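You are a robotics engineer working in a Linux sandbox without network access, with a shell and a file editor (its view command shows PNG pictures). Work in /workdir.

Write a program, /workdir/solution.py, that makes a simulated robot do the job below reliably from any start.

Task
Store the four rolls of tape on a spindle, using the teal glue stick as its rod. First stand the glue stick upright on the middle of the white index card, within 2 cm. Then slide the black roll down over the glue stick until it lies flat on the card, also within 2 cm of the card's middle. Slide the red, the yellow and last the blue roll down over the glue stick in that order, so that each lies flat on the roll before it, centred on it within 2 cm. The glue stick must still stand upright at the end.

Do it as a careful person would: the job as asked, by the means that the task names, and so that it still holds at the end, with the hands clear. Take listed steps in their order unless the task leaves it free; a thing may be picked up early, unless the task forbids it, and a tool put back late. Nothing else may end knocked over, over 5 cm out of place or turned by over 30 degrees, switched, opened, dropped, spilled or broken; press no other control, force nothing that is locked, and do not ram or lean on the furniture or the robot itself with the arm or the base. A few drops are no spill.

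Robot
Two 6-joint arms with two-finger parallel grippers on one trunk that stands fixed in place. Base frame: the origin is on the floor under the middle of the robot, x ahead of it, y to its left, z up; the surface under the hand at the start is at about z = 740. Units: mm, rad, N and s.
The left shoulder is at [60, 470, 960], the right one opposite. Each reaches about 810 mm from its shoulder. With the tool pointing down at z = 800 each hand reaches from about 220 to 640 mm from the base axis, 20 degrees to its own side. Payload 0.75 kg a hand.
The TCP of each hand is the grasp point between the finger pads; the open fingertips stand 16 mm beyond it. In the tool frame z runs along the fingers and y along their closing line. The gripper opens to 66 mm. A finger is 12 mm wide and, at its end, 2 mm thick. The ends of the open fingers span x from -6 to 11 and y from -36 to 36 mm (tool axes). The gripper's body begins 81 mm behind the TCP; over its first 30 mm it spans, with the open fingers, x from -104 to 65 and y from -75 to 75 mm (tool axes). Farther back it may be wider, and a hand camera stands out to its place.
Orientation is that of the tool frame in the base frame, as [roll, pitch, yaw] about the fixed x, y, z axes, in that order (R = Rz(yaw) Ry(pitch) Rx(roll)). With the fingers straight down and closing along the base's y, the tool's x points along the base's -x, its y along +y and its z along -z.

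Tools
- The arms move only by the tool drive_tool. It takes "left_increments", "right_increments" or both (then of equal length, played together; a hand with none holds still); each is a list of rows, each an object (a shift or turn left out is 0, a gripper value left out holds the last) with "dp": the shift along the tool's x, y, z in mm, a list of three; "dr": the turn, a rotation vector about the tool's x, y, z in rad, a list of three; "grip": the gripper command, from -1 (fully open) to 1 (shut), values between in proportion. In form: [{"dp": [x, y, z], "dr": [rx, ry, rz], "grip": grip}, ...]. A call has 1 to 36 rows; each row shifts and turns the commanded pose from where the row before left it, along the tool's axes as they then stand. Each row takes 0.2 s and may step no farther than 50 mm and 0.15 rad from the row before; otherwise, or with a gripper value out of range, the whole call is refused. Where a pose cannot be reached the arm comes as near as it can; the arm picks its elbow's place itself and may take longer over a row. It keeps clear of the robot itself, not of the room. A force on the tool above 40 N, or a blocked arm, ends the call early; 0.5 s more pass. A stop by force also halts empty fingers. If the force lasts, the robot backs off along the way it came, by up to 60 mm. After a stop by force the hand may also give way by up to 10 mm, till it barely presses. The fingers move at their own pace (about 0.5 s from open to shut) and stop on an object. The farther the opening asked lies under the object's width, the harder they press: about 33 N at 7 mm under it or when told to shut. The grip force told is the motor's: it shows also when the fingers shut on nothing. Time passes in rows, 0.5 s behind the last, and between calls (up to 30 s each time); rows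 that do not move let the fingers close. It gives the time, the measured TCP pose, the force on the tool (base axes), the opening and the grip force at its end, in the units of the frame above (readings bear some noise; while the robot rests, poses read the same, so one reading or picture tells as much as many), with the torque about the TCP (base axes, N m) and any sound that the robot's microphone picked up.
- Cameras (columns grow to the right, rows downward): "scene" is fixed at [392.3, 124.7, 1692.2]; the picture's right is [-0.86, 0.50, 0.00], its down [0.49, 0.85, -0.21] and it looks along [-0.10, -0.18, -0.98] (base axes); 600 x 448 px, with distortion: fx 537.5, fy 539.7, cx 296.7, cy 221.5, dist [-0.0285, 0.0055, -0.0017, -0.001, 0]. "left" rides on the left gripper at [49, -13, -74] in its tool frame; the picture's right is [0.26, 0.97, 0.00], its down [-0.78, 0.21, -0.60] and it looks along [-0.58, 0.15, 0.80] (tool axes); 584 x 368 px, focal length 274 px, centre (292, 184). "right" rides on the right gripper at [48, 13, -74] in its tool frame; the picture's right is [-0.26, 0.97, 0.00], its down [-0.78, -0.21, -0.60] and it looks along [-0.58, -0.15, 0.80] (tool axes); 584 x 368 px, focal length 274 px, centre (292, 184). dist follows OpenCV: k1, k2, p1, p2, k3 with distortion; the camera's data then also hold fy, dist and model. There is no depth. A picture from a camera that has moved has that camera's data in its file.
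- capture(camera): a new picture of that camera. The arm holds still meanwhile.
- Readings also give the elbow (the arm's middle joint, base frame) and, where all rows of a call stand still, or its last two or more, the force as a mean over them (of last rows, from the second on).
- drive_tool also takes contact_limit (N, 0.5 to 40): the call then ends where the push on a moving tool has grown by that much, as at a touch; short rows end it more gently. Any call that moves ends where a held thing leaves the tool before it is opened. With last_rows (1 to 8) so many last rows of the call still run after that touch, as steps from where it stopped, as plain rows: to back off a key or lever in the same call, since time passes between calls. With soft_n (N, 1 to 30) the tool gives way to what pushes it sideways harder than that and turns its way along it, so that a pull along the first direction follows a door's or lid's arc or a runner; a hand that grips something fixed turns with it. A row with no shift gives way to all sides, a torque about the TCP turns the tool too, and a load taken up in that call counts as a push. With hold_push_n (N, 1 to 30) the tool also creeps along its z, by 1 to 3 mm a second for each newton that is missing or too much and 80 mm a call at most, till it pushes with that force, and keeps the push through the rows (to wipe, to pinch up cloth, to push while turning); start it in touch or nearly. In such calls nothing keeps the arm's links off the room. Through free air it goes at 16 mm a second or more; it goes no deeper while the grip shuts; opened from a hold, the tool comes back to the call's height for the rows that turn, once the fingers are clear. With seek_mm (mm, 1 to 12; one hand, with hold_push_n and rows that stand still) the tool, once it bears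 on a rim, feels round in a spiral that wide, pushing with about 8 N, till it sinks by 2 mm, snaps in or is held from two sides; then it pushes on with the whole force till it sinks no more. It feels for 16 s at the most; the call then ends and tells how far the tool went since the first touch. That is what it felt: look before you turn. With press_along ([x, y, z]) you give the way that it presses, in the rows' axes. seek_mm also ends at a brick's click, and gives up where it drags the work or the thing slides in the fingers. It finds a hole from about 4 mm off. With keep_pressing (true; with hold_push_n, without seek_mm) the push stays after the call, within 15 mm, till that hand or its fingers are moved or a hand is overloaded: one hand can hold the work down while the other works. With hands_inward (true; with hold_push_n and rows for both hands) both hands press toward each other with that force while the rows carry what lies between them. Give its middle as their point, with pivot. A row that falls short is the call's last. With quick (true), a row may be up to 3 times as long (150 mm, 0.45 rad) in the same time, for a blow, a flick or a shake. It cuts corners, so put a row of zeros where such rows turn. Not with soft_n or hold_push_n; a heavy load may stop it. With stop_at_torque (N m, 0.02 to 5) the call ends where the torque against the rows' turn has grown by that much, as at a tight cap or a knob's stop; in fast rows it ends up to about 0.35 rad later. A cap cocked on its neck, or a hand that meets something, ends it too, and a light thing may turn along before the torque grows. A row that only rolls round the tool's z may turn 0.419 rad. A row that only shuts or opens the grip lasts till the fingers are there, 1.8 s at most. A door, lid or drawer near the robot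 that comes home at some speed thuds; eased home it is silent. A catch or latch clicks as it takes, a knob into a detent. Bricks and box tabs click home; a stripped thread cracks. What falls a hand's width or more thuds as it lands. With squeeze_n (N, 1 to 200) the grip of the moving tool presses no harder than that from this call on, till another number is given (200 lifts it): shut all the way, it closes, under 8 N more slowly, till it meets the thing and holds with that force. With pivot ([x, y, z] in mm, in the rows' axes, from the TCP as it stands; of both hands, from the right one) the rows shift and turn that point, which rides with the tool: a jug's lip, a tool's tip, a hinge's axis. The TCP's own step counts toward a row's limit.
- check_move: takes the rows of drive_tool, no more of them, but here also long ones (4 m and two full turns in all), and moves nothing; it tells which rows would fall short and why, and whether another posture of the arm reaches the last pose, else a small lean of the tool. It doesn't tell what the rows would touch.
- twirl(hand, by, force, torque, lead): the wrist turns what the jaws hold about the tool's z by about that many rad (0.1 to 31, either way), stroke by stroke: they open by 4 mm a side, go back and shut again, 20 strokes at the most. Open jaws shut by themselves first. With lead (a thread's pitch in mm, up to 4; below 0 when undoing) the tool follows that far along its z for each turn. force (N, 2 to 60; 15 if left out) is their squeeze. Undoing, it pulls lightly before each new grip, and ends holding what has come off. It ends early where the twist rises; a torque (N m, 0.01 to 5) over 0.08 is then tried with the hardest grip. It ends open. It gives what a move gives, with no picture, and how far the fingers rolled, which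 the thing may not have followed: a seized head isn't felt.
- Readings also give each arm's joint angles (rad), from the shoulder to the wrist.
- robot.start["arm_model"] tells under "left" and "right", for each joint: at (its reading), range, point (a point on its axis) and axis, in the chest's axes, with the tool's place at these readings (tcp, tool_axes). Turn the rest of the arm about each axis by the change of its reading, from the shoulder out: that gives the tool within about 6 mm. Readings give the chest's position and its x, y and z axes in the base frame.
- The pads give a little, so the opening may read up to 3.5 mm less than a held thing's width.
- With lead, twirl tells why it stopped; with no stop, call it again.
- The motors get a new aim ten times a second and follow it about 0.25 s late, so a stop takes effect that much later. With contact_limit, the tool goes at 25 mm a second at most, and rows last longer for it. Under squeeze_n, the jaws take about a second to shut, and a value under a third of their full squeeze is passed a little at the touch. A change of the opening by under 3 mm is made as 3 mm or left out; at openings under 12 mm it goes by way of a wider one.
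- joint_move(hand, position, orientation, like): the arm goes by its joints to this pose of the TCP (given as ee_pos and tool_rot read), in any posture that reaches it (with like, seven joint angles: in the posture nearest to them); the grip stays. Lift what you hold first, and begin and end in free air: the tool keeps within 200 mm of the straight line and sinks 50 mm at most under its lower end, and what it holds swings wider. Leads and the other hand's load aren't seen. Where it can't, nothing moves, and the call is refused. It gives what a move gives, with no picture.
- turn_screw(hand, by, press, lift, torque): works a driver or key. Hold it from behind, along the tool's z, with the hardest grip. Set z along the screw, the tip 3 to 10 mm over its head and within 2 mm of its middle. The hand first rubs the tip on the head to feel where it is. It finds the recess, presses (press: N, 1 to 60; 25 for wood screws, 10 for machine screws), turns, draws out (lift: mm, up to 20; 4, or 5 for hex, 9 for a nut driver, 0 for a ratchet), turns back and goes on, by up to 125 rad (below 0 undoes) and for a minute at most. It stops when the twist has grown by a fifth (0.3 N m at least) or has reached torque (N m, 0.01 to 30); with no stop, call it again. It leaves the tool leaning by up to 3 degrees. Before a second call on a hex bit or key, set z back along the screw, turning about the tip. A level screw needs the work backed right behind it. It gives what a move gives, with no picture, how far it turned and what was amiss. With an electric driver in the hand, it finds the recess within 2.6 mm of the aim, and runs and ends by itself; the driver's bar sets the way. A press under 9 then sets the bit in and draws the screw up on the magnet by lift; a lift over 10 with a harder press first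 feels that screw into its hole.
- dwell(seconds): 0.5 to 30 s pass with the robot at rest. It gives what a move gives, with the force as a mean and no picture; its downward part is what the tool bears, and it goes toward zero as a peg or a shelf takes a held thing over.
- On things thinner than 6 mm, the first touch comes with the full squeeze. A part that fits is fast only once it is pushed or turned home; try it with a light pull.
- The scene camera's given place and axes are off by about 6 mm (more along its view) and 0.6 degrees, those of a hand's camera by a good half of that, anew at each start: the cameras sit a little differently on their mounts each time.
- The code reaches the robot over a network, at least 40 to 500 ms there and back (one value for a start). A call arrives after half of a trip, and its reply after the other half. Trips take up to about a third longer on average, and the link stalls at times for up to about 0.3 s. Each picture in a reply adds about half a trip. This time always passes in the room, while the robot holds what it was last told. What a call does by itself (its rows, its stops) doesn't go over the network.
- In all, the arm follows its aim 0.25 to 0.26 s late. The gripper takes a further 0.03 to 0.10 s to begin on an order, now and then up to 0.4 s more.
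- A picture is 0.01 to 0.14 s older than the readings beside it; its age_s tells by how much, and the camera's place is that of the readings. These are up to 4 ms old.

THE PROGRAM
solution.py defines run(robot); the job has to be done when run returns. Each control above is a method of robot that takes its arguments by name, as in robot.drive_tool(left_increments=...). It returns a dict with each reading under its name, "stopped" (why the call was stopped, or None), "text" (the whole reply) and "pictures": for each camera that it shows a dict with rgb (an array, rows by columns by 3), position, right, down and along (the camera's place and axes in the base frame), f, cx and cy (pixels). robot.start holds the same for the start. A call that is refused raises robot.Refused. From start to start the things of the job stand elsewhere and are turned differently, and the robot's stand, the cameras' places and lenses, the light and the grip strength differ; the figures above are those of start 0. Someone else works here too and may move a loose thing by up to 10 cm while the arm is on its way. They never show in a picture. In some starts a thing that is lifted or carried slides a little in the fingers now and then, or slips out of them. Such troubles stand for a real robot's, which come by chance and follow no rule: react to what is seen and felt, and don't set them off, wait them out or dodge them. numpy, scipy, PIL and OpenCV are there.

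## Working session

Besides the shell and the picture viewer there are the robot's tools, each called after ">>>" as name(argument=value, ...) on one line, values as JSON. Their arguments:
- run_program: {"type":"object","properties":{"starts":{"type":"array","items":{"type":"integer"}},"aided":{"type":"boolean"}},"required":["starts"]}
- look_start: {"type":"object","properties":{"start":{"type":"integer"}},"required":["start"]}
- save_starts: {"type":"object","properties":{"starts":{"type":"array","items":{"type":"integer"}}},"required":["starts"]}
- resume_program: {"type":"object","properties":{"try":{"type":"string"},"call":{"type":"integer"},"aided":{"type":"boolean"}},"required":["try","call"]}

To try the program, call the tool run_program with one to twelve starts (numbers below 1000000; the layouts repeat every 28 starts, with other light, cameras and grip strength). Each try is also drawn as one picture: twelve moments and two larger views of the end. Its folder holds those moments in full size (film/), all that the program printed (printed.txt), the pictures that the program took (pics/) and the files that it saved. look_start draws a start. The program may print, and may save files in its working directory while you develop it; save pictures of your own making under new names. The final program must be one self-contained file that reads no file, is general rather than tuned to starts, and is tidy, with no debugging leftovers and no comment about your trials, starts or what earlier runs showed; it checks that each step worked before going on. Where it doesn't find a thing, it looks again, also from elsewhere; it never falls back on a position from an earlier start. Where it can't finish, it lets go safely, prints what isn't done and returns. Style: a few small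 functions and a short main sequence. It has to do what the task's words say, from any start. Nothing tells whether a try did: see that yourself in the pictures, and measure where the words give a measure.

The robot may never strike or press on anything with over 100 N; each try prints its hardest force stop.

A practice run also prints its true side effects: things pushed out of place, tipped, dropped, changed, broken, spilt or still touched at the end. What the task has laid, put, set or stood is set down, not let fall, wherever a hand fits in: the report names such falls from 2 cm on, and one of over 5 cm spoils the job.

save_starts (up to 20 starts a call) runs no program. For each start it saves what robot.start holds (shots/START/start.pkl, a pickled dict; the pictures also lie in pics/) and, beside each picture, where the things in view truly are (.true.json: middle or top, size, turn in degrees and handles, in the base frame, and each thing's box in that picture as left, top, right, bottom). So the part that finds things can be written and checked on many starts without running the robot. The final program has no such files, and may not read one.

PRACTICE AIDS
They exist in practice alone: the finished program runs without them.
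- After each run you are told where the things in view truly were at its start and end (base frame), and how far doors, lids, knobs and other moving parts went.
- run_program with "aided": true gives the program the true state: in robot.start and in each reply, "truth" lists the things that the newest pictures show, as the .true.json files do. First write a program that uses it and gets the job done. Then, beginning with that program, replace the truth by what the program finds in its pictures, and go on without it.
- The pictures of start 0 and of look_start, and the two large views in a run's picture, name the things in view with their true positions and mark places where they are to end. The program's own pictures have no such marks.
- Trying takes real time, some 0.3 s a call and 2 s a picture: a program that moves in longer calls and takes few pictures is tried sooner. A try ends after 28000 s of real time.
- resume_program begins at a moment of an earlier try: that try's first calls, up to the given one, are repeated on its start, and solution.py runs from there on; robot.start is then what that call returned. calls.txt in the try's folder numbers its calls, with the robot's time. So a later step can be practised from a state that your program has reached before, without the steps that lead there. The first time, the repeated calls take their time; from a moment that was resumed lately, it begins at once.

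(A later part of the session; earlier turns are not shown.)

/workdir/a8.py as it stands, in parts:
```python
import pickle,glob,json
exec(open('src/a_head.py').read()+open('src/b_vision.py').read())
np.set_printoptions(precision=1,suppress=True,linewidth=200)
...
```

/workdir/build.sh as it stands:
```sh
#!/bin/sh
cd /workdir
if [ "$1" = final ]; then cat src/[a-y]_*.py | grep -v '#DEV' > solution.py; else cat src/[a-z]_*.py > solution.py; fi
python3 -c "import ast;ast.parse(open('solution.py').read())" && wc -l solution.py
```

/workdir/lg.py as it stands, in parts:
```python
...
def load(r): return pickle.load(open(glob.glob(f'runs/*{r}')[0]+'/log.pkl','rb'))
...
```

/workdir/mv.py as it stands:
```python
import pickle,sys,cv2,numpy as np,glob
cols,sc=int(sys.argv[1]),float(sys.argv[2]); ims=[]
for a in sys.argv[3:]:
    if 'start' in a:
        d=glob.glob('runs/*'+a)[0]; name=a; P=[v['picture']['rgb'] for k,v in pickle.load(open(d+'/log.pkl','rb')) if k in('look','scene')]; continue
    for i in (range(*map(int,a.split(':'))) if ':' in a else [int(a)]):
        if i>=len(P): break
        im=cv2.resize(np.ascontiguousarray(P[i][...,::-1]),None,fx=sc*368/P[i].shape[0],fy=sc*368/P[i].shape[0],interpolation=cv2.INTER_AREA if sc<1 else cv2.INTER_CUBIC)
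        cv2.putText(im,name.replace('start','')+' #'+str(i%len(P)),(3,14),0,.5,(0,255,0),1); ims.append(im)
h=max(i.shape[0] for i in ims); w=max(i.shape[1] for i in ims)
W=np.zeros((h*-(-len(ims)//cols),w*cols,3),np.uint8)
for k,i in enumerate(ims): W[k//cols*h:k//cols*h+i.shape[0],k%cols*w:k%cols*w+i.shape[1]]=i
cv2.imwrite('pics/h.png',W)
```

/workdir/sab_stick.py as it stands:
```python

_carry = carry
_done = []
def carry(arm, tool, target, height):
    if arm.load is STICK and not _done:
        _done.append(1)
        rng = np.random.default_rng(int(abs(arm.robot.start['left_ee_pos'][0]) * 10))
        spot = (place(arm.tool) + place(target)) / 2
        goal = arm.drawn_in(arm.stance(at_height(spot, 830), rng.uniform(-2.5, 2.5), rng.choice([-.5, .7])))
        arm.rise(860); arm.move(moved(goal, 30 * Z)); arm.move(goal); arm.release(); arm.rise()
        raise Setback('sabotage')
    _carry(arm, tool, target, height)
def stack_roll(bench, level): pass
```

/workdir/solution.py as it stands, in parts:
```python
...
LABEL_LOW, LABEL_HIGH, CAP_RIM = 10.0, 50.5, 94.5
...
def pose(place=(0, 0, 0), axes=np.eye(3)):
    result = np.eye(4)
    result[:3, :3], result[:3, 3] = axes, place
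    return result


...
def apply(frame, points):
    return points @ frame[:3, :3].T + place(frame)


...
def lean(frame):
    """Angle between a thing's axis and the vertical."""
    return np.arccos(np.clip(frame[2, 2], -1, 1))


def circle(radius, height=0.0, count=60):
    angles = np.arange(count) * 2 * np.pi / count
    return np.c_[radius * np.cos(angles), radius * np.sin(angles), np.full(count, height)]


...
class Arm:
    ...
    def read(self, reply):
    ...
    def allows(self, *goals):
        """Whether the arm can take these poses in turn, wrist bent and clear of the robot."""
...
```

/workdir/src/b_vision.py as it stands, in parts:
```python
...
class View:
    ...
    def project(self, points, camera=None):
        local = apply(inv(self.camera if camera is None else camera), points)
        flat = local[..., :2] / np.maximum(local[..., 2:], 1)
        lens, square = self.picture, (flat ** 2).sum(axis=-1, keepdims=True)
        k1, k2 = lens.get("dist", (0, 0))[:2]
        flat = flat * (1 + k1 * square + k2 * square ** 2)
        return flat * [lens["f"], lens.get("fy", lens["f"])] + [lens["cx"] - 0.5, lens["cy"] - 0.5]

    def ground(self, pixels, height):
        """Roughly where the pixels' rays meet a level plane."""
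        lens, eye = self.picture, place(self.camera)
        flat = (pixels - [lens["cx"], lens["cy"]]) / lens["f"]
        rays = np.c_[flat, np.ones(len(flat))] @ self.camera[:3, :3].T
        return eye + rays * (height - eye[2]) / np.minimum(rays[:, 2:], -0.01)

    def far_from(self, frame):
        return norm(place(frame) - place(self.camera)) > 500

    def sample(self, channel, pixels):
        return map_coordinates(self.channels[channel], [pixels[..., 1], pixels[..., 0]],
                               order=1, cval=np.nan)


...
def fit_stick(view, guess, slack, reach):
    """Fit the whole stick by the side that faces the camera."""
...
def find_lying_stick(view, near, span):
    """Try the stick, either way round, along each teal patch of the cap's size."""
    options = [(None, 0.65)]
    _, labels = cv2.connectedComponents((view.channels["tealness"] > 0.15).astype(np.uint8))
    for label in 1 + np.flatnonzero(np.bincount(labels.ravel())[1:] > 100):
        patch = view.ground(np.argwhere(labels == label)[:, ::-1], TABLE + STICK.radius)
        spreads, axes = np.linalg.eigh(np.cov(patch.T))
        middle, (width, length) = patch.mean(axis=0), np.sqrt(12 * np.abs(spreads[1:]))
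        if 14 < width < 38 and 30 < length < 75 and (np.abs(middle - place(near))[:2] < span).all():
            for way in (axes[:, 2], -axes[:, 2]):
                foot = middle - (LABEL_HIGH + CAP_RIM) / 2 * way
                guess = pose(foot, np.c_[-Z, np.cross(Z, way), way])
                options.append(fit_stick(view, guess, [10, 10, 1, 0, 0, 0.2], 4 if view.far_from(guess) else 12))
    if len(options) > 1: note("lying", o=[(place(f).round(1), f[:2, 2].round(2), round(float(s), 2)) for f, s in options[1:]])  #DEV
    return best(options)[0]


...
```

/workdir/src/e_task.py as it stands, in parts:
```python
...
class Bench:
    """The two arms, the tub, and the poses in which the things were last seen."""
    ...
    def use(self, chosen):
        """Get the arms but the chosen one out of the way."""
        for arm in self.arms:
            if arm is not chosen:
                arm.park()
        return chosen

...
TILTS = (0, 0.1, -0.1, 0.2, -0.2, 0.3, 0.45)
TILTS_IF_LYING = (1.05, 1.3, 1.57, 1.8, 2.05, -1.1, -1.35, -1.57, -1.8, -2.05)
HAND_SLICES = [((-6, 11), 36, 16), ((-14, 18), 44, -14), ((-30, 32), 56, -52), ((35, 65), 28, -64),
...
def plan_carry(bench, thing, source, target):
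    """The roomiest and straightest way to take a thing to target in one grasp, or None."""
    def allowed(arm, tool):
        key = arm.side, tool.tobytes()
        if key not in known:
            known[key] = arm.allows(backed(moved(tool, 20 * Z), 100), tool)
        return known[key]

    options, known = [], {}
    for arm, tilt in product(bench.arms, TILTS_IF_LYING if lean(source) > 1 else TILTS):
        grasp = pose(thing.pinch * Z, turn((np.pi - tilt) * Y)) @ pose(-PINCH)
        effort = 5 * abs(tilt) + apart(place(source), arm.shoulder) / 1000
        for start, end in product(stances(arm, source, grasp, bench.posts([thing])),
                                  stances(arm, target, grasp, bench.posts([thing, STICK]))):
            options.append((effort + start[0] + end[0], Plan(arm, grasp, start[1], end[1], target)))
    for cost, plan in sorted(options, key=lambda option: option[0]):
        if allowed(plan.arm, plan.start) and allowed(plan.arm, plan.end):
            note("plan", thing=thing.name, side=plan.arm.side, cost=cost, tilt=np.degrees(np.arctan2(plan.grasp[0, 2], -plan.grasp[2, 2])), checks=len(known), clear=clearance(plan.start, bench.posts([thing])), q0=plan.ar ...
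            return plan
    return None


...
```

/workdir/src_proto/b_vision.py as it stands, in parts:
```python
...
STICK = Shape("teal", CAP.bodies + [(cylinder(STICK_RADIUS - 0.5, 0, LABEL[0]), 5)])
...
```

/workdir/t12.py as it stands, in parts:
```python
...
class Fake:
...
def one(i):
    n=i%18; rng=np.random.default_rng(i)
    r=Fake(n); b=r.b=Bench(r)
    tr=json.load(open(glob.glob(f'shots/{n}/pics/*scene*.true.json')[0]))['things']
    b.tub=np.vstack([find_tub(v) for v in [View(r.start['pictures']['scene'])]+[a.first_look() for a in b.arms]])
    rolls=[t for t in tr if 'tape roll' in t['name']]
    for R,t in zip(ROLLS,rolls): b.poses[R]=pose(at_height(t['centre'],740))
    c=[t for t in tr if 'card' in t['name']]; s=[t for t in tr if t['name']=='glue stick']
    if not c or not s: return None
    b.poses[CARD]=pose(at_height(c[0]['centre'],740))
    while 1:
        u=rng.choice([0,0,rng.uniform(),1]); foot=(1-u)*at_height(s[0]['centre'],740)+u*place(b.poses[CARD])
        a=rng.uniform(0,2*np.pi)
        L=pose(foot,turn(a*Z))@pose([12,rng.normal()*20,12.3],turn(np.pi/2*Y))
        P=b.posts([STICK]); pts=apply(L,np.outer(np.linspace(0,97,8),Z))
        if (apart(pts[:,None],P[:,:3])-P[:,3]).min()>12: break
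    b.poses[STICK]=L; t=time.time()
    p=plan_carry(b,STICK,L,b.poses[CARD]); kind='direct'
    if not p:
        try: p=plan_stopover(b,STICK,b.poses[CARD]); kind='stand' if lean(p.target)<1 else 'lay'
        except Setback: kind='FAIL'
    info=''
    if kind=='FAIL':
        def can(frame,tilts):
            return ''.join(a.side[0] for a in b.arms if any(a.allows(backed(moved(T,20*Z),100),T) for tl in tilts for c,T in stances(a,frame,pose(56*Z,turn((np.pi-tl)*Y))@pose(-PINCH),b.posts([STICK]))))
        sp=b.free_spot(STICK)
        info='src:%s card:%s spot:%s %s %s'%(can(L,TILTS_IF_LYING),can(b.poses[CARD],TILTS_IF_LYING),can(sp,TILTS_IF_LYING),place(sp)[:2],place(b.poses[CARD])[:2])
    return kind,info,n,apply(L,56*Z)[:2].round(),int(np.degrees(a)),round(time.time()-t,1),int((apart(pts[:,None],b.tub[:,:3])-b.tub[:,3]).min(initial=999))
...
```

```bash
cd /workdir && ./build.sh; python3 show.py 013_start30 look,roll,card,scene 66 112 | cut -c1-230;  python3 show.py 013_start31 look,roll,card,scene 66 90 | cut -c1-230
```

```text
1023 solution.py
66 move l [428.5 45.4 805.7] err [ 0.4 -0.7 -0.1] F -2.1 w 65.9 t 156.5
67 grip [428.4 45.5 805.8] F -0.1 w 23.8 t 158.5
68 truth tick[420, 51, 781] t0 roll[415, -233, 749] t0 roll[439, -352, 749] t0 roll[301, -253, 749] t0 roll[303, 170, 749] t0
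68 heldstick #19 share 0.76
68 held #19 at [12.1 -0.9 65.3] axis [-11.6 1.5]
69 move l [428.5 45.6 856.5] err [-0.1 -0.2 3.5] F -1.3 w 23.8 t 161.9
70 move l [379.2 16.2 859.7] err [-24. -14.9 0.3] F -1.3 w 23.4 t 169.8
71 move l [355.2 1.5 863.5] err [ 0. -0.2 -3.5] F -1.0 w 23.4 t 175.3
72 move l [354.4 2.2 830.4] err [ 0.9 -0.8 -0.4] F 0.2 w 23.4 t 177.5
73 grip [354.7 1.7 831.6] F -0.1 w 65.9 t 178.7
74 move l [354.4 1.5 888.9] err [0.3 0.2 1.1] F -5.6 w 65.9 t 181.8
74 setback #19 text sabotage
75 grip [ 332.1 -487. 1010. ] F -0.5 w 65.9 t 182.8
76 grip [354.8 1.2 890.3] F -4.4 w 65.9 t 183.7
77 move l [336.3 371.2 985.2] err [ -6.6 117.7 24.7] F 0.5 w 65.9 t 191.6
78 move l [ 328.4 490.6 1011.8] err [ 1.3 -1.7 -1.9] F -0.2 w 65.9 t 196.1
79 truth tick[387, -17, 753] t90 roll[415, -233, 749] t0 roll[439, -352, 749] t0 roll[301, -253, 749] t0 roll[303, 170, 749] t0
79 lying #20 o [(array([494.1, 18.7, 751.7]), array([-0.9, -0.4]), 0.37), (array([358.3, -37.8, 753.2]), array([0.9, 0.4]), 0.98)]
81 plan #20 thing glue stick side right cost 11.33 tilt -103.13 checks 2 clear 55.79 q0 [ 1. 0.9 1.2 -0.2 0.9 -2.4] q1 [ 1.2 1. 0.9 -0.3 1.1 -1.8]
83 plan #20 thing glue stick side left cost 10.72 tilt 74.48 checks 5 clear 11.47 q0 [0.9 0.9 1.3 0.3 1.2 0.8] q1 [ 0.9 0.8 1.8 2.4 0.9 -2.7]
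84 move r [ 367.4 -161.2 921.4] err [ 17.3 134.3 -38.3] F -0.1 w 65.9 t 207.6
85 move r [384.1 -26.9 884.2] err [ 0.6 0.1 -1.1] F -1.4 w 65.9 t 212.8
86 truth tick[387, -17, 753] t90 roll[415, -233, 749] t0 roll[439, -352, 749] t0 roll[301, -253, 749] t0 roll[303, 170, 749] t0
86 lying #21 o [(array([492.6, 18.1, 750.6]), array([-0.9, -0.4]), 0.9), (array([358. , -36.7, 752.9]), array([0.9, 0.4]), 0.98)]
87 move r [399. -20.2 807.9] err [1.3 0.7 1.8] F 1.0 w 65.9 t 216.5
88 truth tick[387, -17, 753] t90 roll[415, -233, 749] t0 roll[439, -352, 749] t0 roll[301, -253, 749] t0 roll[303, 170, 749] t0
88 lying #22 o [(array([491.9, 18.1, 751.2]), array([-0.9, -0.4]), 0.82), (array([357.5, -36.4, 752. ]), array([0.9, 0.4]), 0.93)]
89 move r [404.1 -18.5 783.9] err [1. 1.3 0.5] F 2.1 w 65.9 t 219.2
90 move r [406.5 -15.2 786.8] err [-1.4 -2. -2.3] F 2.8 w 65.9 t 221.0
91 move r [405.5 -17. 787.4] err [-0.4 -0.2 -1. ] F 2.4 w 65.9 t 222.7
92 truth tick[387, -17, 753] t90 roll[415, -233, 749] t0 roll[439, -352, 749] t0 roll[301, -253, 749] t0 roll[303, 170, 749] t0
92 lying #23 o [(array([492. , 18.5, 751.2]), array([-0.9, -0.4]), 0.79), (array([357.8, -36.4, 751.6]), array([0.9, 0.4]), 0.92)]
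93 move r [405.6 -16.5 758.1] err [-0.3 -0.5 2.6] F 0.7 w 65.9 t 226.7
94 call ['heard: pop']
94 grip [404.8 -18.6 755.7] F 0.4 w 23.4 t 228.8
95 truth tick[388, -19, 752] t90 roll[415, -233, 749] t0 roll[439, -352, 749] t0 roll[301, -253, 749] t0 roll[303, 170, 749] t0
95 heldstick #24 share 0.57
95 held #24 at [-47.3 0.2 -8.1] axis [56.5 1. ]
96 move r [401.5 -21.1 785.6] err [ 3.3 2.5 11.6] F -6.1 w 23.4 t 232.0
97 move r [310.5 50.6 796.5] err [-1. 0.4 0.7] F 0.5 w 23.4 t 236.3
98 move r [309.6 49.7 762.5] err [-0.1 1.3 -1.2] F 2.4 w 23.4 t 239.9
99 truth tick[292, 55, 761] t93 roll[415, -233, 749] t0 roll[439, -352, 749] t0 roll[301, -253, 749] t0 roll[303, 170, 749] t0
99 heldstick #25 share 0.71
99 held #25 at [-50.1 -0.2 -6.7] axis [55.9 0.4]
100 move r [312.9 49.5 757.3] err [-1. 0.7 -0.6] F 2.6 w 23.4 t 242.6
101 move r [312.9 50.9 758.3] err [-1. -0.7 -1. ] F -0.9 w 23.4 t 244.3
102 move r [311.3 50.7 756.2] err [ 0.6 -0.5 0.4] F -1.1 w 23.4 t 246.1
103 move r [311.2 50.5 757.1] err [ 0.7 -0.3 -3.4] F 1.5 w 23.4 t 248.2
104 grip [311.4 51.5 756.7] F 0.0 w 65.9 t 249.3
105 move r [312.3 52.6 889.9] err [-0.9 -1.1 0.1] F -3.0 w 65.9 t 257.1
106 check left hand would fall short: row 2, 3, 4 (row 2: the arm would meet the other arm; short by 19.0 mm and 0.017 rad; no clear posture
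107 check left hand would fall short: row 2, 3, 4 (row 2: the arm would meet the other arm; short by 19.0 mm and 0.017 rad; no clear posture
108 check left hand would fall short: row 3, 4 (row 3: the arm would meet the other arm; short by 91.0 mm and 0.0 rad; another posture of th
109 check left hand would fall short: row 2, 3, 4 (row 2: the arm would meet the other arm; short by 27.0 mm and 0.175 rad; no clear posture
110 check left hand would fall short: row 2, 3, 4 (row 2: the arm would meet the other arm; short by 64.0 mm and 0.017 rad; no clear posture
111 check left hand would fall short: row 2, 3, 4 (row 2: the arm would meet the other arm; short by 51.0 mm and 0.349 rad; no clear posture
112 check left hand would fall short: row 2, 3, 4 (row 2: the arm would meet the other arm; short by 79.0 mm and 0.052 rad; no clear posture
66 grip [294.8 16.6 887.1] F -2.0 w 65.9 t 169.3
67 move l [316. 335.2 973.4] err [ 14.1 153.6 36.5] F 0.7 w 65.9 t 177.3
68 move l [ 326.3 489.1 1009. ] err [ 3.8 -0.3 0.9] F -0.7 w 65.9 t 182.9
69 truth tick[306, 26, 753] t90 roll[355, -141, 749] t0 roll[338, -281, 749] t0 roll[242, -222, 749] t0 roll[302, 209, 749] t0
69 lying #19 o [(array([421.7, 13.4, 751.6]), array([-1., 0.]), 0.4), (array([275.3, 20.3, 752.5]), array([ 1. , -0.1]), 0.99)]
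71 plan #19 thing glue stick side left cost 8.87 tilt -77.35 checks 2 clear 32.97 q0 [ 1. 0.9 1.1 0.2 1.3 -2.3] q1 [ 1. 0.9 1.1 0.2 1.3 -2.2]
73 plan #19 thing glue stick side left cost 8.56 tilt -77.35 checks 2 clear 32.97 q0 [ 1. 0.9 1.1 0.2 1.3 -2.3] q1 [ 1. 0.8 1.4 0.2 1. -1.5]
75 plan #19 thing glue stick side left cost 8.26 tilt -77.35 checks 2 clear 32.97 q0 [ 1. 0.9 1.1 0.2 1.3 -2.3] q1 [ 1. 0.7 1.6 0.1 0.7 -0.7]
77 check left hand would fall short: row 4 (row 4: the arm would meet the robot's body; short by 8.0 mm and 0.0 rad; no clear posture reach
78 check left hand would fall short: row 4 (row 4: the arm would meet the robot's body; short by 67.0 mm and 0.0 rad; no clear posture reac
79 plan #19 thing glue stick side left cost 7.15 tilt 60.16 checks 6 clear 23.08 q0 [0.9 0.6 1.8 0.8 0.4 1.8] q1 [ 1. 0.8 1.6 1.7 0.7 -2.2]
80 move l [343.1 147.1 919.4] err [ 9.7 -131.2 -35.7] F -3.0 w 65.9 t 197.3
81 move l [350.5 16.2 887. ] err [ 2.3 -0.3 -3.3] F -4.3 w 65.9 t 202.3
82 truth tick[306, 26, 753] t90 roll[355, -141, 749] t0 roll[338, -281, 749] t0 roll[242, -222, 749] t0 roll[302, 209, 749] t0
82 lying #20 o [(array([421.5, 11.1, 752.3]), array([-1. , 0.1]), 1.0), (array([278. , 20.1, 754.9]), array([ 1. , -0.1]), 0.93)]
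85 check left hand would fall short: row 4 (row 4: the arm would meet the robot's body; short by 6.0 mm and 0.0 rad; no clear posture reach
86 check left hand would fall short: row 4 (row 4: the arm would meet the robot's body; short by 66.0 mm and 0.0 rad; no clear posture reac
87 plan #20 thing glue stick side left cost 6.99 tilt 60.16 checks 9 clear 55.76 q0 [ 1.2 0.8 1.5 -0.7 0.8 -1.5] q1 [ 1. 0.8 1.6 1.7 0.7 -2.2]
88 move l [308.5 18.9 870.3] err [ 0.2 -0.6 -0.5] F -2.9 w 65.9 t 210.7
89 truth tick[306, 26, 753] t90 roll[355, -141, 749] t0 roll[338, -281, 749] t0 roll[242, -222, 749] t0 roll[302, 209, 749] t0
89 lying #21 o [(array([420.5, 11.3, 751.6]), array([-1. , 0.1]), 0.4), (array([275.6, 18.7, 752.7]), array([ 1. , -0.1]), 0.93)]
```

```bash
cd /workdir && python3 mv.py 3 0.9 013_start30 23 24 25 26 27 28; python3 show.py 013_start30 look,roll,card,scene,check 112 175 | cut -c1-200; grep -l pop runs/*/log.pkl
```

```text
114 plan #25 thing glue stick side right cost 11.11 tilt -103.13 checks 7 clear 44.0 q0 [ 1.2 1. 0.9 -0.3 1.1 -1.8] q1 [ 1.2 1. 0.9 -0.3 1.1 -1.8]
124 plan #25 thing glue stick side right cost 11.43 tilt 117.46 checks 9 clear 41.86 q0 [ 1.3 1. 1.1 -0.6 1. 1.6] q1 [ 1.2 0.8 1.4 -0.4 0.5 0.7]
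126 plan #25 thing glue stick side left cost 7.01 tilt 60.16 checks 4 clear 19.82 q0 [0.8 0.8 1.6 0.7 1. 1.2] q1 [ 1.3 0.7 1.8 -2.1 0.6 2.5]
127 move r [287.1 51.3 879.5] err [-18.1 -1.3 -5.1] F -1.4 w 65.9 t 267.8
128 move r [269.3 51.5 874.8] err [-0.3 -1.5 -0.5] F -0.8 w 65.9 t 274.8
129 truth tick[293, 56, 752] t90 roll[415, -233, 749] t0 roll[439, -352, 749] t0 roll[301, -253, 749] t0 roll[303, 170, 749] t0
129 lying #26 o [(array([408.1, 53.3, 750.5]), array([-1., -0.]), 0.31), (array([257.5, 51.7, 754.2]), array([1., 0.]), 0.86)]
130 move r [300.2 54.6 819.3] err [-0.6 -2.2 -9.5] F 1.7 w 65.9 t 278.5
131 truth tick[293, 56, 752] t90 roll[415, -233, 749] t0 roll[439, -352, 749] t0 roll[301, -253, 749] t0 roll[303, 170, 749] t0
131 lying #27 o [(array([409. , 52.6, 749.8]), array([-1., -0.]), 0.31), (array([268.4, 51.4, 752.1]), array([1., 0.]), 0.6)]
131 stick #27 at [253.4 72.1 740. ] score 0.05 share 0.05
131 setback #27 text the glue stick is no longer where it was
132 grip [300.2 54.3 819.1] F 2.8 w 65.9 t 279.9
133 move r [300. 54.8 888.2] err [ 0.2 -0.5 1.8] F -6.1 w 65.9 t 284.9
134 grip [ 329.2 490.8 1012.2] F -0.6 w 65.9 t 285.9
135 move r [ 326.7 -414.5 999.7] err [ 3. -74.2 10.2] F -1.8 w 65.9 t 293.7
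136 move r [ 329.9 -488.3 1009.4] err [-0.2 -0.4 0.5] F -1.0 w 65.9 t 297.0
137 truth tick[293, 56, 752] t90 roll[415, -233, 749] t0 roll[439, -352, 749] t0 roll[301, -253, 749] t0 roll[303, 170, 749] t0
137 lying #28 o [(array([409.7, 53.7, 752.3]), array([-1., -0.]), 0.4), (array([261.6, 50.6, 752.9]), array([1., 0.]), 0.87)]
139 plan #28 thing glue stick side left cost 10.52 tilt 74.48 checks 5 clear 11.89 q0 [0.9 0.8 1.3 0.3 1.2 0.8] q1 [ 0.9 0.8 1.8 2.4 0.9 -2.7]
140 move l [349.1 53.3 881.7] err [ 0.3 -1. -0.1] F -2.8 w 65.9 t 307.4
141 move l [349.1 52.6 882.6] err [ 0.4 -0.3 -1. ] F -2.4 w 65.9 t 308.9
142 truth tick[293, 56, 752] t90 roll[415, -233, 749] t0 roll[439, -352, 749] t0 roll[301, -253, 749] t0 roll[303, 170, 749] t0
142 lying #29 o [(array([408.2, 52.7, 752.2]), array([-1., -0.]), 0.32), (array([263.4, 48.8, 753.8]), array([1., 0.]), 0.87)]
143 move l [331.2 48.9 808.9] err [-0.1 1.8 1.2] F -0.6 w 65.9 t 312.6
144 truth tick[293, 56, 752] t90 roll[415, -233, 749] t0 roll[439, -352, 749] t0 roll[301, -253, 749] t0 roll[303, 170, 749] t0
144 lying #30 o [(array([409.4, 52.5, 753.7]), array([-1., -0.]), 0.33), (array([264.4, 48.5, 754.8]), array([1., 0.]), 0.83)]
145 move l [325.1 48.8 785.8] err [0.4 1.7 1.4] F 0.0 w 65.9 t 315.4
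146 move l [324.4 50. 785. ] err [1.1 0.4 0.9] F -1.8 w 65.9 t 317.1
147 truth tick[293, 56, 752] t90 roll[415, -233, 749] t0 roll[439, -352, 749] t0 roll[301, -253, 749] t0 roll[303, 170, 749] t0
147 lying #31 o [(array([411.1, 53.1, 750.8]), array([-1., -0.]), 0.36), (array([264.2, 49. , 753.9]), array([1., 0.]), 0.83)]
148 move l [323.2 52.6 762.6] err [ 2. -1.7 0.2] F 0.7 w 65.9 t 320.7
149 move l [325.3 50.6 763.1] err [-0.1 0.3 -0.2] F -2.4 w 65.9 t 322.5
150 grip [325.6 50.6 763.3] F -0.2 w 23.8 t 324.6
151 truth tick[293, 56, 752] t90 roll[415, -233, 749] t0 roll[439, -352, 749] t0 roll[301, -253, 749] t0 roll[303, 170, 749] t0
151 heldstick #32 share 0.68
151 held #32 at [61.5 -1.5 18.9] axis [-55.8 0.6]
152 call ['stopped in row 11 (left hand): the held thing left the tool; the commanded pose is now the measured one']
152 move l [327. 50.7 831.1] err [-1.4 -0.1 18.1] F 0.4 w 0.0 t 328.1
152 setback #32 text the left arm was stopped on its way
153 grip [ 330. -488.6 1010.7] F 0.1 w 65.9 t 329.1
154 grip [326.9 50.8 830.9] F 0.8 w 65.9 t 330.4
155 move l [326.9 51. 889.3] err [ 0. -0.2 0.7] F -3.4 w 65.9 t 334.8
156 move l [ 327. 489.5 1012.5] err [ 2.7 -0.6 -2.6] F -4.4 w 65.9 t 342.6
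157 move l [ 327. 490.2 1013. ] err [ 2.7 -1.3 -3.1] F -1.0 w 65.9 t 343.8
158 truth tick[310, 58, 752] t90 roll[415, -233, 749] t0 roll[439, -352, 749] t0 roll[301, -253, 749] t0 roll[303, 170, 749] t0
158 lying #33 o [(array([426.2, 54. , 752.3]), array([-1., -0.]), 0.4), (array([278.1, 53.1, 753.1]), array([1., 0.]), 0.85)]
160 plan #33 thing glue stick side left cost 7.6 tilt -63.03 checks 2 clear 43.2 q0 [ 0.8 1. 1.1 0.4 1.5 -2.4] q1 [ 0.9 0.9 1.1 0.4 1.4 -2.4]
162 plan #33 thing glue stick side left cost 10.72 tilt 74.48 checks 5 clear 11.47 q0 [0.9 0.9 1.3 0.3 1.2 0.8] q1 [ 0.9 0.8 1.8 2.4 0.9 -2.7]
163 move l [359.3 194.5 917.2] err [ 14.5 -130.5 -41.6] F -2.3 w 65.9 t 354.9
164 move l [374.4 62. 877.9] err [-0.6 2. -2.3] F -2.5 w 65.9 t 360.3
165 truth tick[310, 58, 752] t90 roll[415, -233, 749] t0 roll[439, -352, 749] t0 roll[301, -253, 749] t0 roll[303, 170, 749] t0
165 lying #34 o [(array([423.9, 53.2, 752.1]), array([-1., 0.]), 0.98), (array([280.4, 53.3, 753.8]), array([1., 0.]), 0.88)]
168 plan #34 thing glue stick side left cost 6.87 tilt 60.16 checks 7 clear 30.68 q0 [ 1.1 0.7 1.6 -0.7 0.7 -1.4] q1 [ 1.3 0.7 1.8 -2.1 0.6 2.5]
169 move l [374.5 60.8 888.1] err [-0.1 1.2 1.9] F -6.0 w 65.9 t 363.1
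170 move l [309.9 55.4 871.3] err [ 1.1 -1.4 -1.8] F -4.0 w 65.9 t 370.9
171 move l [310. 55.2 871.4] err [ 1.1 -1.2 -1.9] F -1.7 w 65.9 t 372.0
172 truth tick[310, 58, 752] t90 roll[415, -233, 749] t0 roll[439, -352, 749] t0 roll[301, -253, 749] t0 roll[303, 170, 749] t0
172 lying #35 o [(array([425.8, 53.7, 754.2]), array([-1., -0.]), 0.45), (array([278.4, 51.9, 754.7]), array([1., 0.]), 0.85)]
174 plan #35 thing glue stick side left cost 7.59 tilt -63.03 checks 2 clear 43.84 q0 [ 0.8 1. 1.1 0.4 1.5 -2.4] q1 [ 0.9 0.9 1.1 0.4 1.4 -2.4]
runs/002_start0/log.pkl
runs/003_start11/log.pkl
runs/003_start12/log.pkl
runs/003_start5/log.pkl
runs/004_start12/log.pkl
runs/004_start17/log.pkl
runs/006_start1/log.pkl
runs/007_start1/log.pkl
runs/007_start3/log.pkl
runs/008_start0/log.pkl
runs/008_start4/log.pkl
runs/008_start5/log.pkl
runs/008_start6/log.pkl
runs/009_start5/log.pkl
runs/009_start6/log.pkl
runs/010_start10/log.pkl
runs/010_start11/log.pkl
runs/010_start12/log.pkl
runs/010_start7/log.pkl
runs/010_start8/log.pkl
runs/012_start29/log.pkl
runs/012_start33/log.pkl
runs/013_start28/log.pkl
runs/013_start30/log.pkl
runs/013_start31/log.pkl
runs/013_start33/log.pkl
```

View /workdir/pics/h.png

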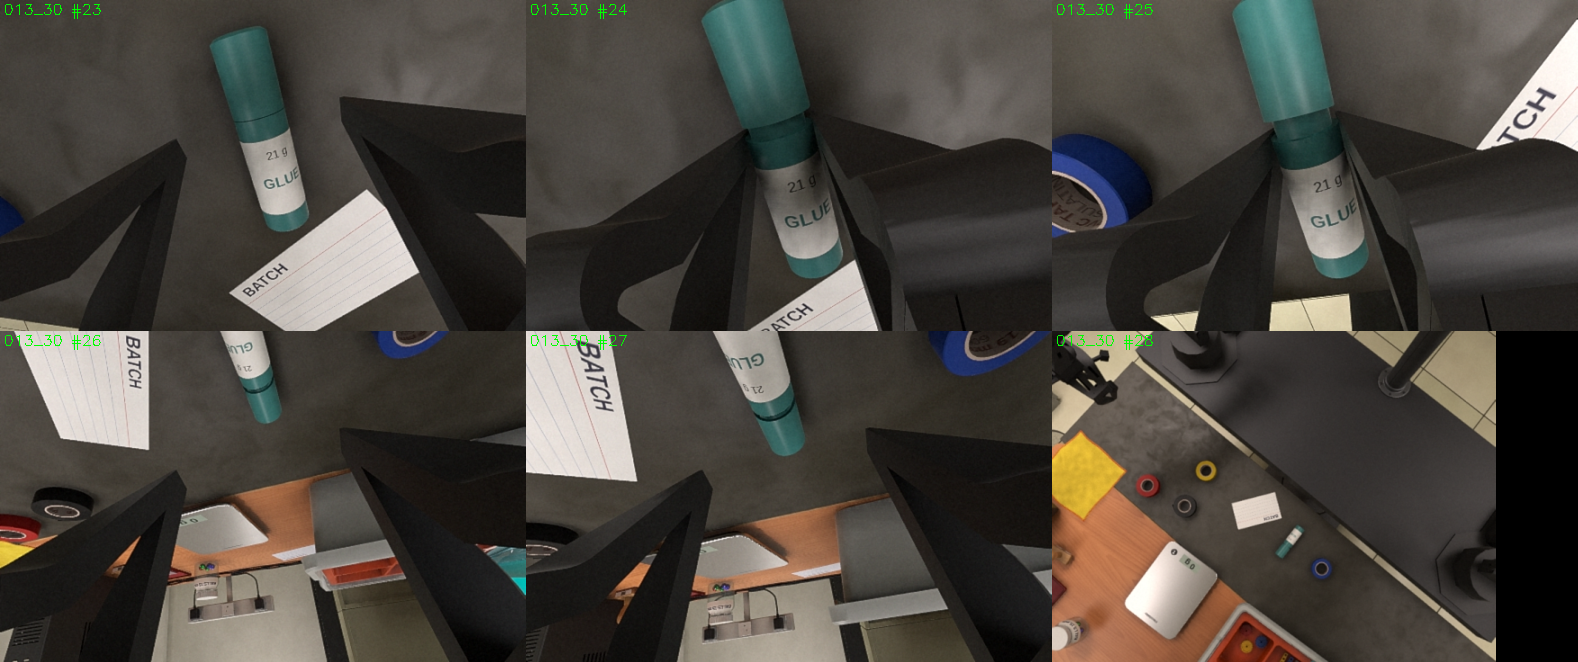

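```bash
cd /workdir && python3 - <<'E'
import pickle,glob
for f in sorted(glob.glob('runs/*/log.pkl')):
    try: L=pickle.load(open(f,'rb'))
    except Exception: continue
    try: h=[(v['n'],t) for k,v in L if k=='call' for t in v['text'] if 'heard' in t]
    except Exception: continue
    if h: print(f,h)
def sub(f,a,b):
    s=open(f).read(); assert s.count(a)==1,(f,a,s.count(a)); open(f,'w').write(s.replace(a,b))
f='src/e_task.py'
sub(f,"known[key] = arm.allows(","known[key] = bench.use(arm).allows(")
sub(f,'''    for arm, tilt in product(bench.arms, TILTS_IF_LYING if lean(source) > 1 else TILTS):
        grasp = pose(thing.pinch * Z,''','''    pinch, tilts = (PINCH_IF_LYING, TILTS_IF_LYING) if lean(source) > 1 else (thing.pinch, TILTS)
    for arm, tilt in product(bench.arms, tilts):
        grasp = pose(pinch * Z,''')
sub(f,"TILTS_IF_LYING = (1.05, 1.3,","PINCH_IF_LYING = 42.0  # clear of the cap's rim, which a finger's edge can prise off\nTILTS_IF_LYING = (0.92, 1.05, 1.3,")
f='src/b_vision.py'
sub(f,'''                options.append(fit_stick(view, guess, [10, 10, 1, 0, 0, 0.2], 4 if view.far_from(guess) else 12))
''','''                reach = 4 if view.far_from(guess) else 12
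                stick, share = fit_stick(view, guess, [10, 10, 1, 0, 0, 0.2], reach)
                label = view.project(apply(stick, circle(STICK.radius, LABEL_HIGH - 12)))
                options.append((stick, share * np.isfinite(view.sample("grey", label)).mean()))
''')
sub(f,'''    _, labels = cv2.connectedComponents((view.channels["tealness"] > 0.15).astype(np.uint8))
    for label in 1 + np.flatnonzero(np.bincount(labels.ravel())[1:] > 100):
        patch = view.ground(np.argwhere(labels == label)''','''    _, numbers = cv2.connectedComponents((view.channels["tealness"] > 0.15).astype(np.uint8))
    for number in 1 + np.flatnonzero(np.bincount(numbers.ravel())[1:] > 100):
        patch = view.ground(np.argwhere(numbers == number)''')
s=open('t12.py').read()
s=s.replace("    r=Fake(n); b=r.b=Bench(r)","    r=Fake(n); b=r.b=Bench(r); b.use=lambda a:a").replace("56*Z","42*Z")
open('t12.py','w').write(s)
E
./build.sh; OMP_NUM_THREADS=1 python3 t12.py | head -1; cat sab_stick.py >> solution.py
```

```text
runs/013_start30/log.pkl [(94, 'heard: pop')]
1028 solution.py
Counter({'lay': 26, 'direct': 25, 'FAIL': 21}) 11.4
```

>>> run_program(starts=[30,31,32,36], aided=true)

```text
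start 30: the program ran to its end; ended at 353 s after 137 calls; force stops 0; side effects: none; picture: runs/014_start30/film.png
truly, at the start (base frame, mm): glue stick middle [420.0, 50.0, 781.0], turned -90.0 degrees; index card middle [295.0, -71.0, 740.0], turned -35.0 degrees; insulating tape roll middle [415.0, -233.0, 749.0], turned -145.0 degrees; insulating tape roll middle [439.0, -352.0, 749.0], turned 6.0 degrees; insulating tape roll middle [301.0, -253.0, 749.0], turned 168.0 degrees; insulating tape roll middle [303.0, 170.0, 749.0], turned 123.0 degrees; glue stick cap middle [420.0, 50.0, 820.0], turned -90.0 degrees; large gear wheel middle [545.0, 109.0, 825.0], turned -90.0 degrees; large gear wheel middle [541.0, 155.0, 825.0], turned -90.0 degrees; large gear wheel middle [573.0, 134.0, 825.0], turned -90.0 degrees; kitchen scale tare button middle [528.0, -171.0, 759.0], slid to -0.0 (shut 0.0, open 2.0); five-hole strut middle [546.0, 225.0, 826.0], turned 10.0 degrees; five-hole strut middle [545.0, 241.0, 826.0], turned 7.0 degrees; five-hole strut middle [544.0, 257.0, 826.0], turned 4.0 degrees; kitchen scale middle [610.0, -110.0, 749.0], turned -86.0 degrees; bent strut middle [680.0, 221.0, 837.0], turned -75.0 degrees
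truly, at the end (base frame, mm): glue stick middle [297.0, -73.0, 781.0], turned 26.0 degrees; index card middle [295.0, -71.0, 740.0], turned -35.0 degrees; insulating tape roll middle [415.0, -233.0, 749.0], turned -145.0 degrees; insulating tape roll middle [439.0, -352.0, 749.0], turned 6.0 degrees; insulating tape roll middle [301.0, -253.0, 749.0], turned 168.0 degrees; insulating tape roll middle [303.0, 170.0, 749.0], turned 123.0 degrees; plastic bag middle [534.0, 376.0, 886.0]; dust cloth middle [543.0, -526.0, 741.0], its own corners [[447.0, -432.0, 741.0], [446.0, -619.0, 742.0], [632.0, -613.0, 744.0], [634.0, -426.0, 743.0]], 95% lying open; five-hole strut middle [544.0, 257.0, 826.0], turned 4.0 degrees; five-hole strut middle [545.0, 241.0, 826.0], turned 7.0 degrees; five-hole strut middle [546.0, 225.0, 826.0], turned 10.0 degrees; sorting tray middle [627.0, 272.0, 840.0], turned -86.0 degrees; parts tub middle [627.0, 272.0, 805.0], turned -86.0 degrees; large gear wheel middle [541.0, 155.0, 825.0], turned -90.0 degrees; glue stick cap middle [297.0, -73.0, 820.0], turned 26.0 degrees
truly, parts that move: kitchen scale tare button slides from 0 (shut) to 2 (open) mm: -0 at the start, -0 to -0 on the way, -0 at the end; computer power button slides from 0 (shut) to 2 (open) mm: -0 at the start, -0 to -0 on the way, -0 at the end
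setback: sabotage

start 31: the program ran to its end; ended at 376 s after 163 calls; force stops 0; side effects: glue stick tipped; picture: runs/014_start31/film.png
truly, at the start (base frame, mm): glue stick middle [370.0, 50.0, 781.0], turned -90.0 degrees; index card middle [254.0, -98.0, 740.0], turned -77.0 degrees; insulating tape roll middle [355.0, -141.0, 749.0], turned 135.0 degrees; insulating tape roll middle [338.0, -281.0, 749.0], turned 163.0 degrees; insulating tape roll middle [242.0, -222.0, 749.0], turned 156.0 degrees; insulating tape roll middle [302.0, 209.0, 749.0], turned 15.0 degrees; glue stick cap middle [370.0, 50.0, 820.0], turned -90.0 degrees; large gear wheel middle [495.0, 109.0, 825.0], turned -90.0 degrees; large gear wheel middle [491.0, 155.0, 825.0], turned -90.0 degrees; large gear wheel middle [523.0, 134.0, 825.0], turned -90.0 degrees; five-hole strut middle [496.0, 225.0, 826.0], turned 10.0 degrees; square axle middle [629.0, 122.0, 831.0], turned 47.0 degrees; bent strut middle [628.0, 120.0, 826.0], turned 125.0 degrees; bent strut middle [631.0, 162.0, 834.0], turned -44.0 degrees; three-hole strut middle [595.0, 233.0, 834.0], turned -154.0 degrees; bent strut middle [592.0, 239.0, 836.0], turned 91.0 degrees
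truly, at the end (base frame, mm): glue stick middle [309.0, 33.0, 753.0], turned 86.0 degrees; index card middle [254.0, -98.0, 740.0], turned -77.0 degrees; insulating tape roll middle [355.0, -141.0, 749.0], turned 135.0 degrees; insulating tape roll middle [338.0, -281.0, 749.0], turned 163.0 degrees; insulating tape roll middle [242.0, -222.0, 749.0], turned 156.0 degrees; insulating tape roll middle [302.0, 209.0, 749.0], turned 15.0 degrees; plastic bag middle [484.0, 376.0, 886.0]; large gear wheel middle [472.0, 415.0, 825.0], turned -90.0 degrees; computer power button middle [599.0, -550.0, 970.0], slid to -0.0 (shut 0.0, open 2.0); dust cloth middle [493.0, -526.0, 741.0], its own corners [[397.0, -432.0, 741.0], [396.0, -619.0, 742.0], [582.0, -613.0, 744.0], [584.0, -426.0, 743.0]], 95% lying open; small model wheel middle [575.0, 397.0, 831.0], turned -90.0 degrees; five-hole strut middle [494.0, 257.0, 826.0], turned 4.0 degrees; five-hole strut middle [495.0, 241.0, 826.0], turned 7.0 degrees; five-hole strut middle [496.0, 225.0, 826.0], turned 10.0 degrees; sorting tray middle [577.0, 272.0, 840.0], turned -86.0 degrees; three-hole strut middle [638.0, 421.0, 826.0], turned -8.0 degrees
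truly, parts that move: kitchen scale tare button slides from 0 (shut) to 2 (open) mm: -0 at the start, -0 to -0 on the way, -0 at the end; computer power button slides from 0 (shut) to 2 (open) mm: -0 at the start, -0 to -0 on the way, -0 at the end
setback: sabotage
setback: the glue stick is no longer where it was
setback: the glue stick is no longer where it was
setback: the glue stick is no longer where it was
setback: the glue stick is no longer where it was
setback: the glue stick is no longer where it was
Stopped, as the glue stick is no longer where it was. Not done: stand the glue stick on the card; slide the black roll on; slide the red roll on; slide the yellow roll on; slide the blue roll on

start 32: the program ran to its end; ended at 349 s after 128 calls; force stops 0; side effects: none; picture: runs/014_start32/film.png
truly, at the start (base frame, mm): glue stick middle [470.0, 100.0, 781.0], turned -90.0 degrees; index card middle [338.0, 53.0, 740.0], turned -65.0 degrees; insulating tape roll middle [483.0, -84.0, 749.0], turned 65.0 degrees; insulating tape roll middle [551.0, -309.0, 749.0], turned 116.0 degrees; insulating tape roll middle [404.0, -176.0, 749.0], turned -76.0 degrees; insulating tape roll middle [450.0, 173.0, 749.0], turned 158.0 degrees; glue stick cap middle [470.0, 100.0, 820.0], turned -90.0 degrees; large gear wheel middle [595.0, 159.0, 825.0], turned -90.0 degrees; large gear wheel middle [591.0, 205.0, 825.0], turned -90.0 degrees; large gear wheel middle [623.0, 184.0, 825.0], turned -90.0 degrees; five-hole strut middle [596.0, 275.0, 826.0], turned 10.0 degrees; five-hole strut middle [595.0, 291.0, 826.0], turned 7.0 degrees; five-hole strut middle [594.0, 307.0, 826.0], turned 4.0 degrees; kitchen scale tare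 button middle [578.0, -121.0, 759.0], slid to -0.0 (shut 0.0, open 2.0); bent strut middle [692.0, 289.0, 836.0], turned 91.0 degrees; kitchen scale middle [660.0, -60.0, 749.0], turned -86.0 degrees
truly, at the end (base frame, mm): glue stick middle [325.0, 49.0, 781.0], turned -154.0 degrees; index card middle [325.0, 48.0, 740.0], turned -69.0 degrees; insulating tape roll middle [483.0, -84.0, 749.0], turned 65.0 degrees; insulating tape roll middle [551.0, -309.0, 749.0], turned 116.0 degrees; insulating tape roll middle [404.0, -176.0, 749.0], turned -76.0 degrees; insulating tape roll middle [450.0, 173.0, 749.0], turned 158.0 degrees; plastic bag middle [584.0, 426.0, 886.0]; five-hole strut middle [594.0, 307.0, 826.0], turned 4.0 degrees; dust cloth middle [593.0, -476.0, 741.0], its own corners [[497.0, -382.0, 741.0], [495.0, -569.0, 742.0], [682.0, -563.0, 744.0], [684.0, -376.0, 743.0]], 95% lying open; five-hole strut middle [595.0, 291.0, 826.0], turned 7.0 degrees; five-hole strut middle [596.0, 275.0, 826.0], turned 10.0 degrees; sorting tray middle [677.0, 322.0, 840.0], turned -86.0 degrees; large gear wheel middle [591.0, 205.0, 825.0], turned -90.0 degrees; parts tub middle [677.0, 322.0, 805.0], turned -86.0 degrees
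truly, parts that move: kitchen scale tare button slides from 0 (shut) to 2 (open) mm: -0 at the start, -0 to -0 on the way, -0 at the end
setback: sabotage

start 36: the program ran to its end; ended at 290 s after 104 calls; force stops 0; side effects: none; picture: runs/014_start36/film.png
truly, at the start (base frame, mm): glue stick middle [420.0, 100.0, 781.0], turned -90.0 degrees; index card middle [310.0, 50.0, 740.0], turned 0.0 degrees; insulating tape roll middle [422.0, -113.0, 749.0], turned -50.0 degrees; insulating tape roll middle [508.0, -303.0, 749.0], turned -36.0 degrees; insulating tape roll middle [251.0, -227.0, 749.0], turned -37.0 degrees; insulating tape roll middle [391.0, 169.0, 749.0], turned -36.0 degrees; glue stick cap middle [420.0, 100.0, 820.0], turned -90.0 degrees; large gear wheel middle [545.0, 159.0, 825.0], turned -90.0 degrees; large gear wheel middle [541.0, 205.0, 825.0], turned -90.0 degrees; large gear wheel middle [573.0, 184.0, 825.0], turned -90.0 degrees; kitchen scale tare button middle [528.0, -121.0, 759.0], slid to -0.0 (shut 0.0, open 2.0); five-hole strut middle [546.0, 275.0, 826.0], turned 10.0 degrees; five-hole strut middle [545.0, 291.0, 826.0], turned 7.0 degrees; five-hole strut middle [544.0, 307.0, 826.0], turned 4.0 degrees; square axle middle [679.0, 172.0, 831.0], turned 47.0 degrees; bent strut middle [678.0, 170.0, 826.0], turned 125.0 degrees
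truly, at the end (base frame, mm): glue stick middle [310.0, 47.0, 781.0], turned 28.0 degrees; index card middle [306.0, 47.0, 740.0], turned 1.0 degrees; insulating tape roll middle [422.0, -113.0, 749.0], turned -50.0 degrees; insulating tape roll middle [508.0, -303.0, 749.0], turned -36.0 degrees; insulating tape roll middle [251.0, -227.0, 749.0], turned -37.0 degrees; insulating tape roll middle [391.0, 169.0, 749.0], turned -36.0 degrees; plastic bag middle [534.0, 426.0, 886.0]; large gear wheel middle [522.0, 465.0, 825.0], turned -90.0 degrees; computer power button middle [649.0, -500.0, 970.0], slid to -0.0 (shut 0.0, open 2.0); five-hole strut middle [544.0, 307.0, 826.0], turned 4.0 degrees; dust cloth middle [543.0, -476.0, 741.0], its own corners [[447.0, -382.0, 741.0], [445.0, -569.0, 742.0], [632.0, -563.0, 744.0], [634.0, -376.0, 743.0]], 95% lying open; five-hole strut middle [545.0, 291.0, 826.0], turned 7.0 degrees; small model wheel middle [625.0, 447.0, 831.0], turned -90.0 degrees; five-hole strut middle [546.0, 275.0, 826.0], turned 10.0 degrees; three-hole strut middle [652.0, 444.0, 826.0], turned -86.0 degrees; sorting tray middle [627.0, 322.0, 840.0], turned -86.0 degrees
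truly, parts that move: kitchen scale tare button slides from 0 (shut) to 2 (open) mm: -0 at the start, -0 to -0 on the way, -0 at the end; computer power button slides from 0 (shut) to 2 (open) mm: -0 at the start, -0 to -0 on the way, -0 at the end
setback: sabotage
```

```bash
cd /workdir && ./build.sh; python3 show.py 014_start31 look,roll,card,scene,check,truth 69 112 | cut -c1-200; python3 mv.py 4 0.65 014_start31 20:28
```

```text
1028 solution.py
70 plan #19 thing glue stick side left cost 7.63 tilt -63.03 checks 2 clear 25.74 q0 [ 0.9 1. 0.9 0.3 1.5 -2.4] q1 [ 0.9 1. 1. 0.3 1.5 -2.3]
72 plan #19 thing glue stick side left cost 7.31 tilt -63.03 checks 2 clear 25.74 q0 [ 0.9 1. 0.9 0.3 1.5 -2.4] q1 [ 0.9 0.8 1.4 0.6 1. -1.8]
74 plan #19 thing glue stick side left cost 7.02 tilt -63.03 checks 2 clear 25.74 q0 [ 0.9 1. 0.9 0.3 1.5 -2.4] q1 [ 1. 0.7 1.7 0.6 0.5 -1.1]
78 plan #19 thing glue stick side left cost 7.13 tilt 60.16 checks 6 clear 29.49 q0 [1. 0.7 1.8 0.8 0.4 1.9] q1 [ 1. 0.8 1.6 1.7 0.7 -2.3]
79 move l [344.4 179.9 918.3] err [ 8.4 -136.2 -43. ] F -4.3 w 65.6 t 196.4
80 move l [352. 42.5 876.3] err [ 0.8 1.2 -1. ] F 1.3 w 65.6 t 201.9
81 stick #20 at [357.7 34.8 740. ] score 0.07 share 0.12
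81 setback #20 text the glue stick is no longer where it was
82 grip [ 329.8 -487.1 1012.1] F 0.0 w 65.9 t 203.2
83 grip [351.9 42.1 875.4] F 2.1 w 65.6 t 204.3
84 move l [350.7 41.1 886.7] err [1.1 1. 3.3] F -1.5 w 65.6 t 206.7
85 move l [336.9 341.9 974. ] err [ -6.8 146.9 35.9] F -0.2 w 65.6 t 214.7
86 move l [ 327.9 488.6 1011.1] err [ 2.2 0.2 -1.2] F -3.3 w 65.6 t 220.3
87 lying #21 o [(array([424.3, 17.6, 751.8]), array([-1. , 0.1]), 0.4), (array([278.4, 28.3, 752.6]), array([ 1. , -0.1]), 0.99)]
89 plan #21 thing glue stick side left cost 7.63 tilt -63.03 checks 2 clear 25.65 q0 [ 0.9 1. 0.9 0.3 1.5 -2.4] q1 [ 0.9 1. 1. 0.3 1.5 -2.3]
91 plan #21 thing glue stick side left cost 7.31 tilt -63.03 checks 2 clear 25.65 q0 [ 0.9 1. 0.9 0.3 1.5 -2.4] q1 [ 0.9 0.8 1.4 0.6 1. -1.8]
93 plan #21 thing glue stick side left cost 7.02 tilt -63.03 checks 2 clear 25.65 q0 [ 0.9 1. 0.9 0.3 1.5 -2.4] q1 [ 1. 0.7 1.7 0.6 0.5 -1.1]
97 plan #21 thing glue stick side left cost 7.13 tilt 60.16 checks 6 clear 29.49 q0 [1. 0.7 1.8 0.8 0.4 1.9] q1 [ 1. 0.8 1.6 1.7 0.7 -2.3]
98 move l [342.6 179.4 918.4] err [ 10.2 -135.6 -43.4] F -2.4 w 65.6 t 235.3
99 move l [351.3 41.1 873.5] err [1.5 2.7 1.6] F 3.0 w 65.6 t 240.7
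100 stick #22 at [358.5 34.1 740. ] score 0.07 share 0.12
100 setback #22 text the glue stick is no longer where it was
101 grip [ 329.8 -487.1 1012. ] F 0.3 w 65.9 t 242.1
102 grip [351.1 41.2 873. ] F 2.6 w 65.6 t 243.2
103 move l [349.3 40.4 886.8] err [1.9 0.9 3.2] F -3.7 w 65.6 t 245.6
104 move l [334.8 341.7 973.5] err [ -4.7 147.1 36.4] F 0.7 w 65.6 t 253.5
105 move l [ 326.8 488.6 1009.6] err [3.3 0.2 0.3] F -2.8 w 65.6 t 259.2
106 lying #23 o [(array([424.3, 17.4, 751.8]), array([-1. , 0.1]), 0.39), (array([278.4, 28.3, 752.7]), array([ 1. , -0.1]), 0.99)]
108 plan #23 thing glue stick side left cost 7.63 tilt -63.03 checks 2 clear 25.7 q0 [ 0.9 1. 0.9 0.3 1.5 -2.4] q1 [ 0.9 1. 1. 0.3 1.5 -2.3]
110 plan #23 thing glue stick side left cost 7.31 tilt -63.03 checks 2 clear 25.7 q0 [ 0.9 1. 0.9 0.3 1.5 -2.4] q1 [ 0.9 0.8 1.4 0.6 1. -1.8]
112 plan #23 thing glue stick side left cost 7.02 tilt -63.03 checks 2 clear 25.7 q0 [ 0.9 1. 0.9 0.3 1.5 -2.4] q1 [ 1. 0.7 1.7 0.6 0.5 -1.1]
```

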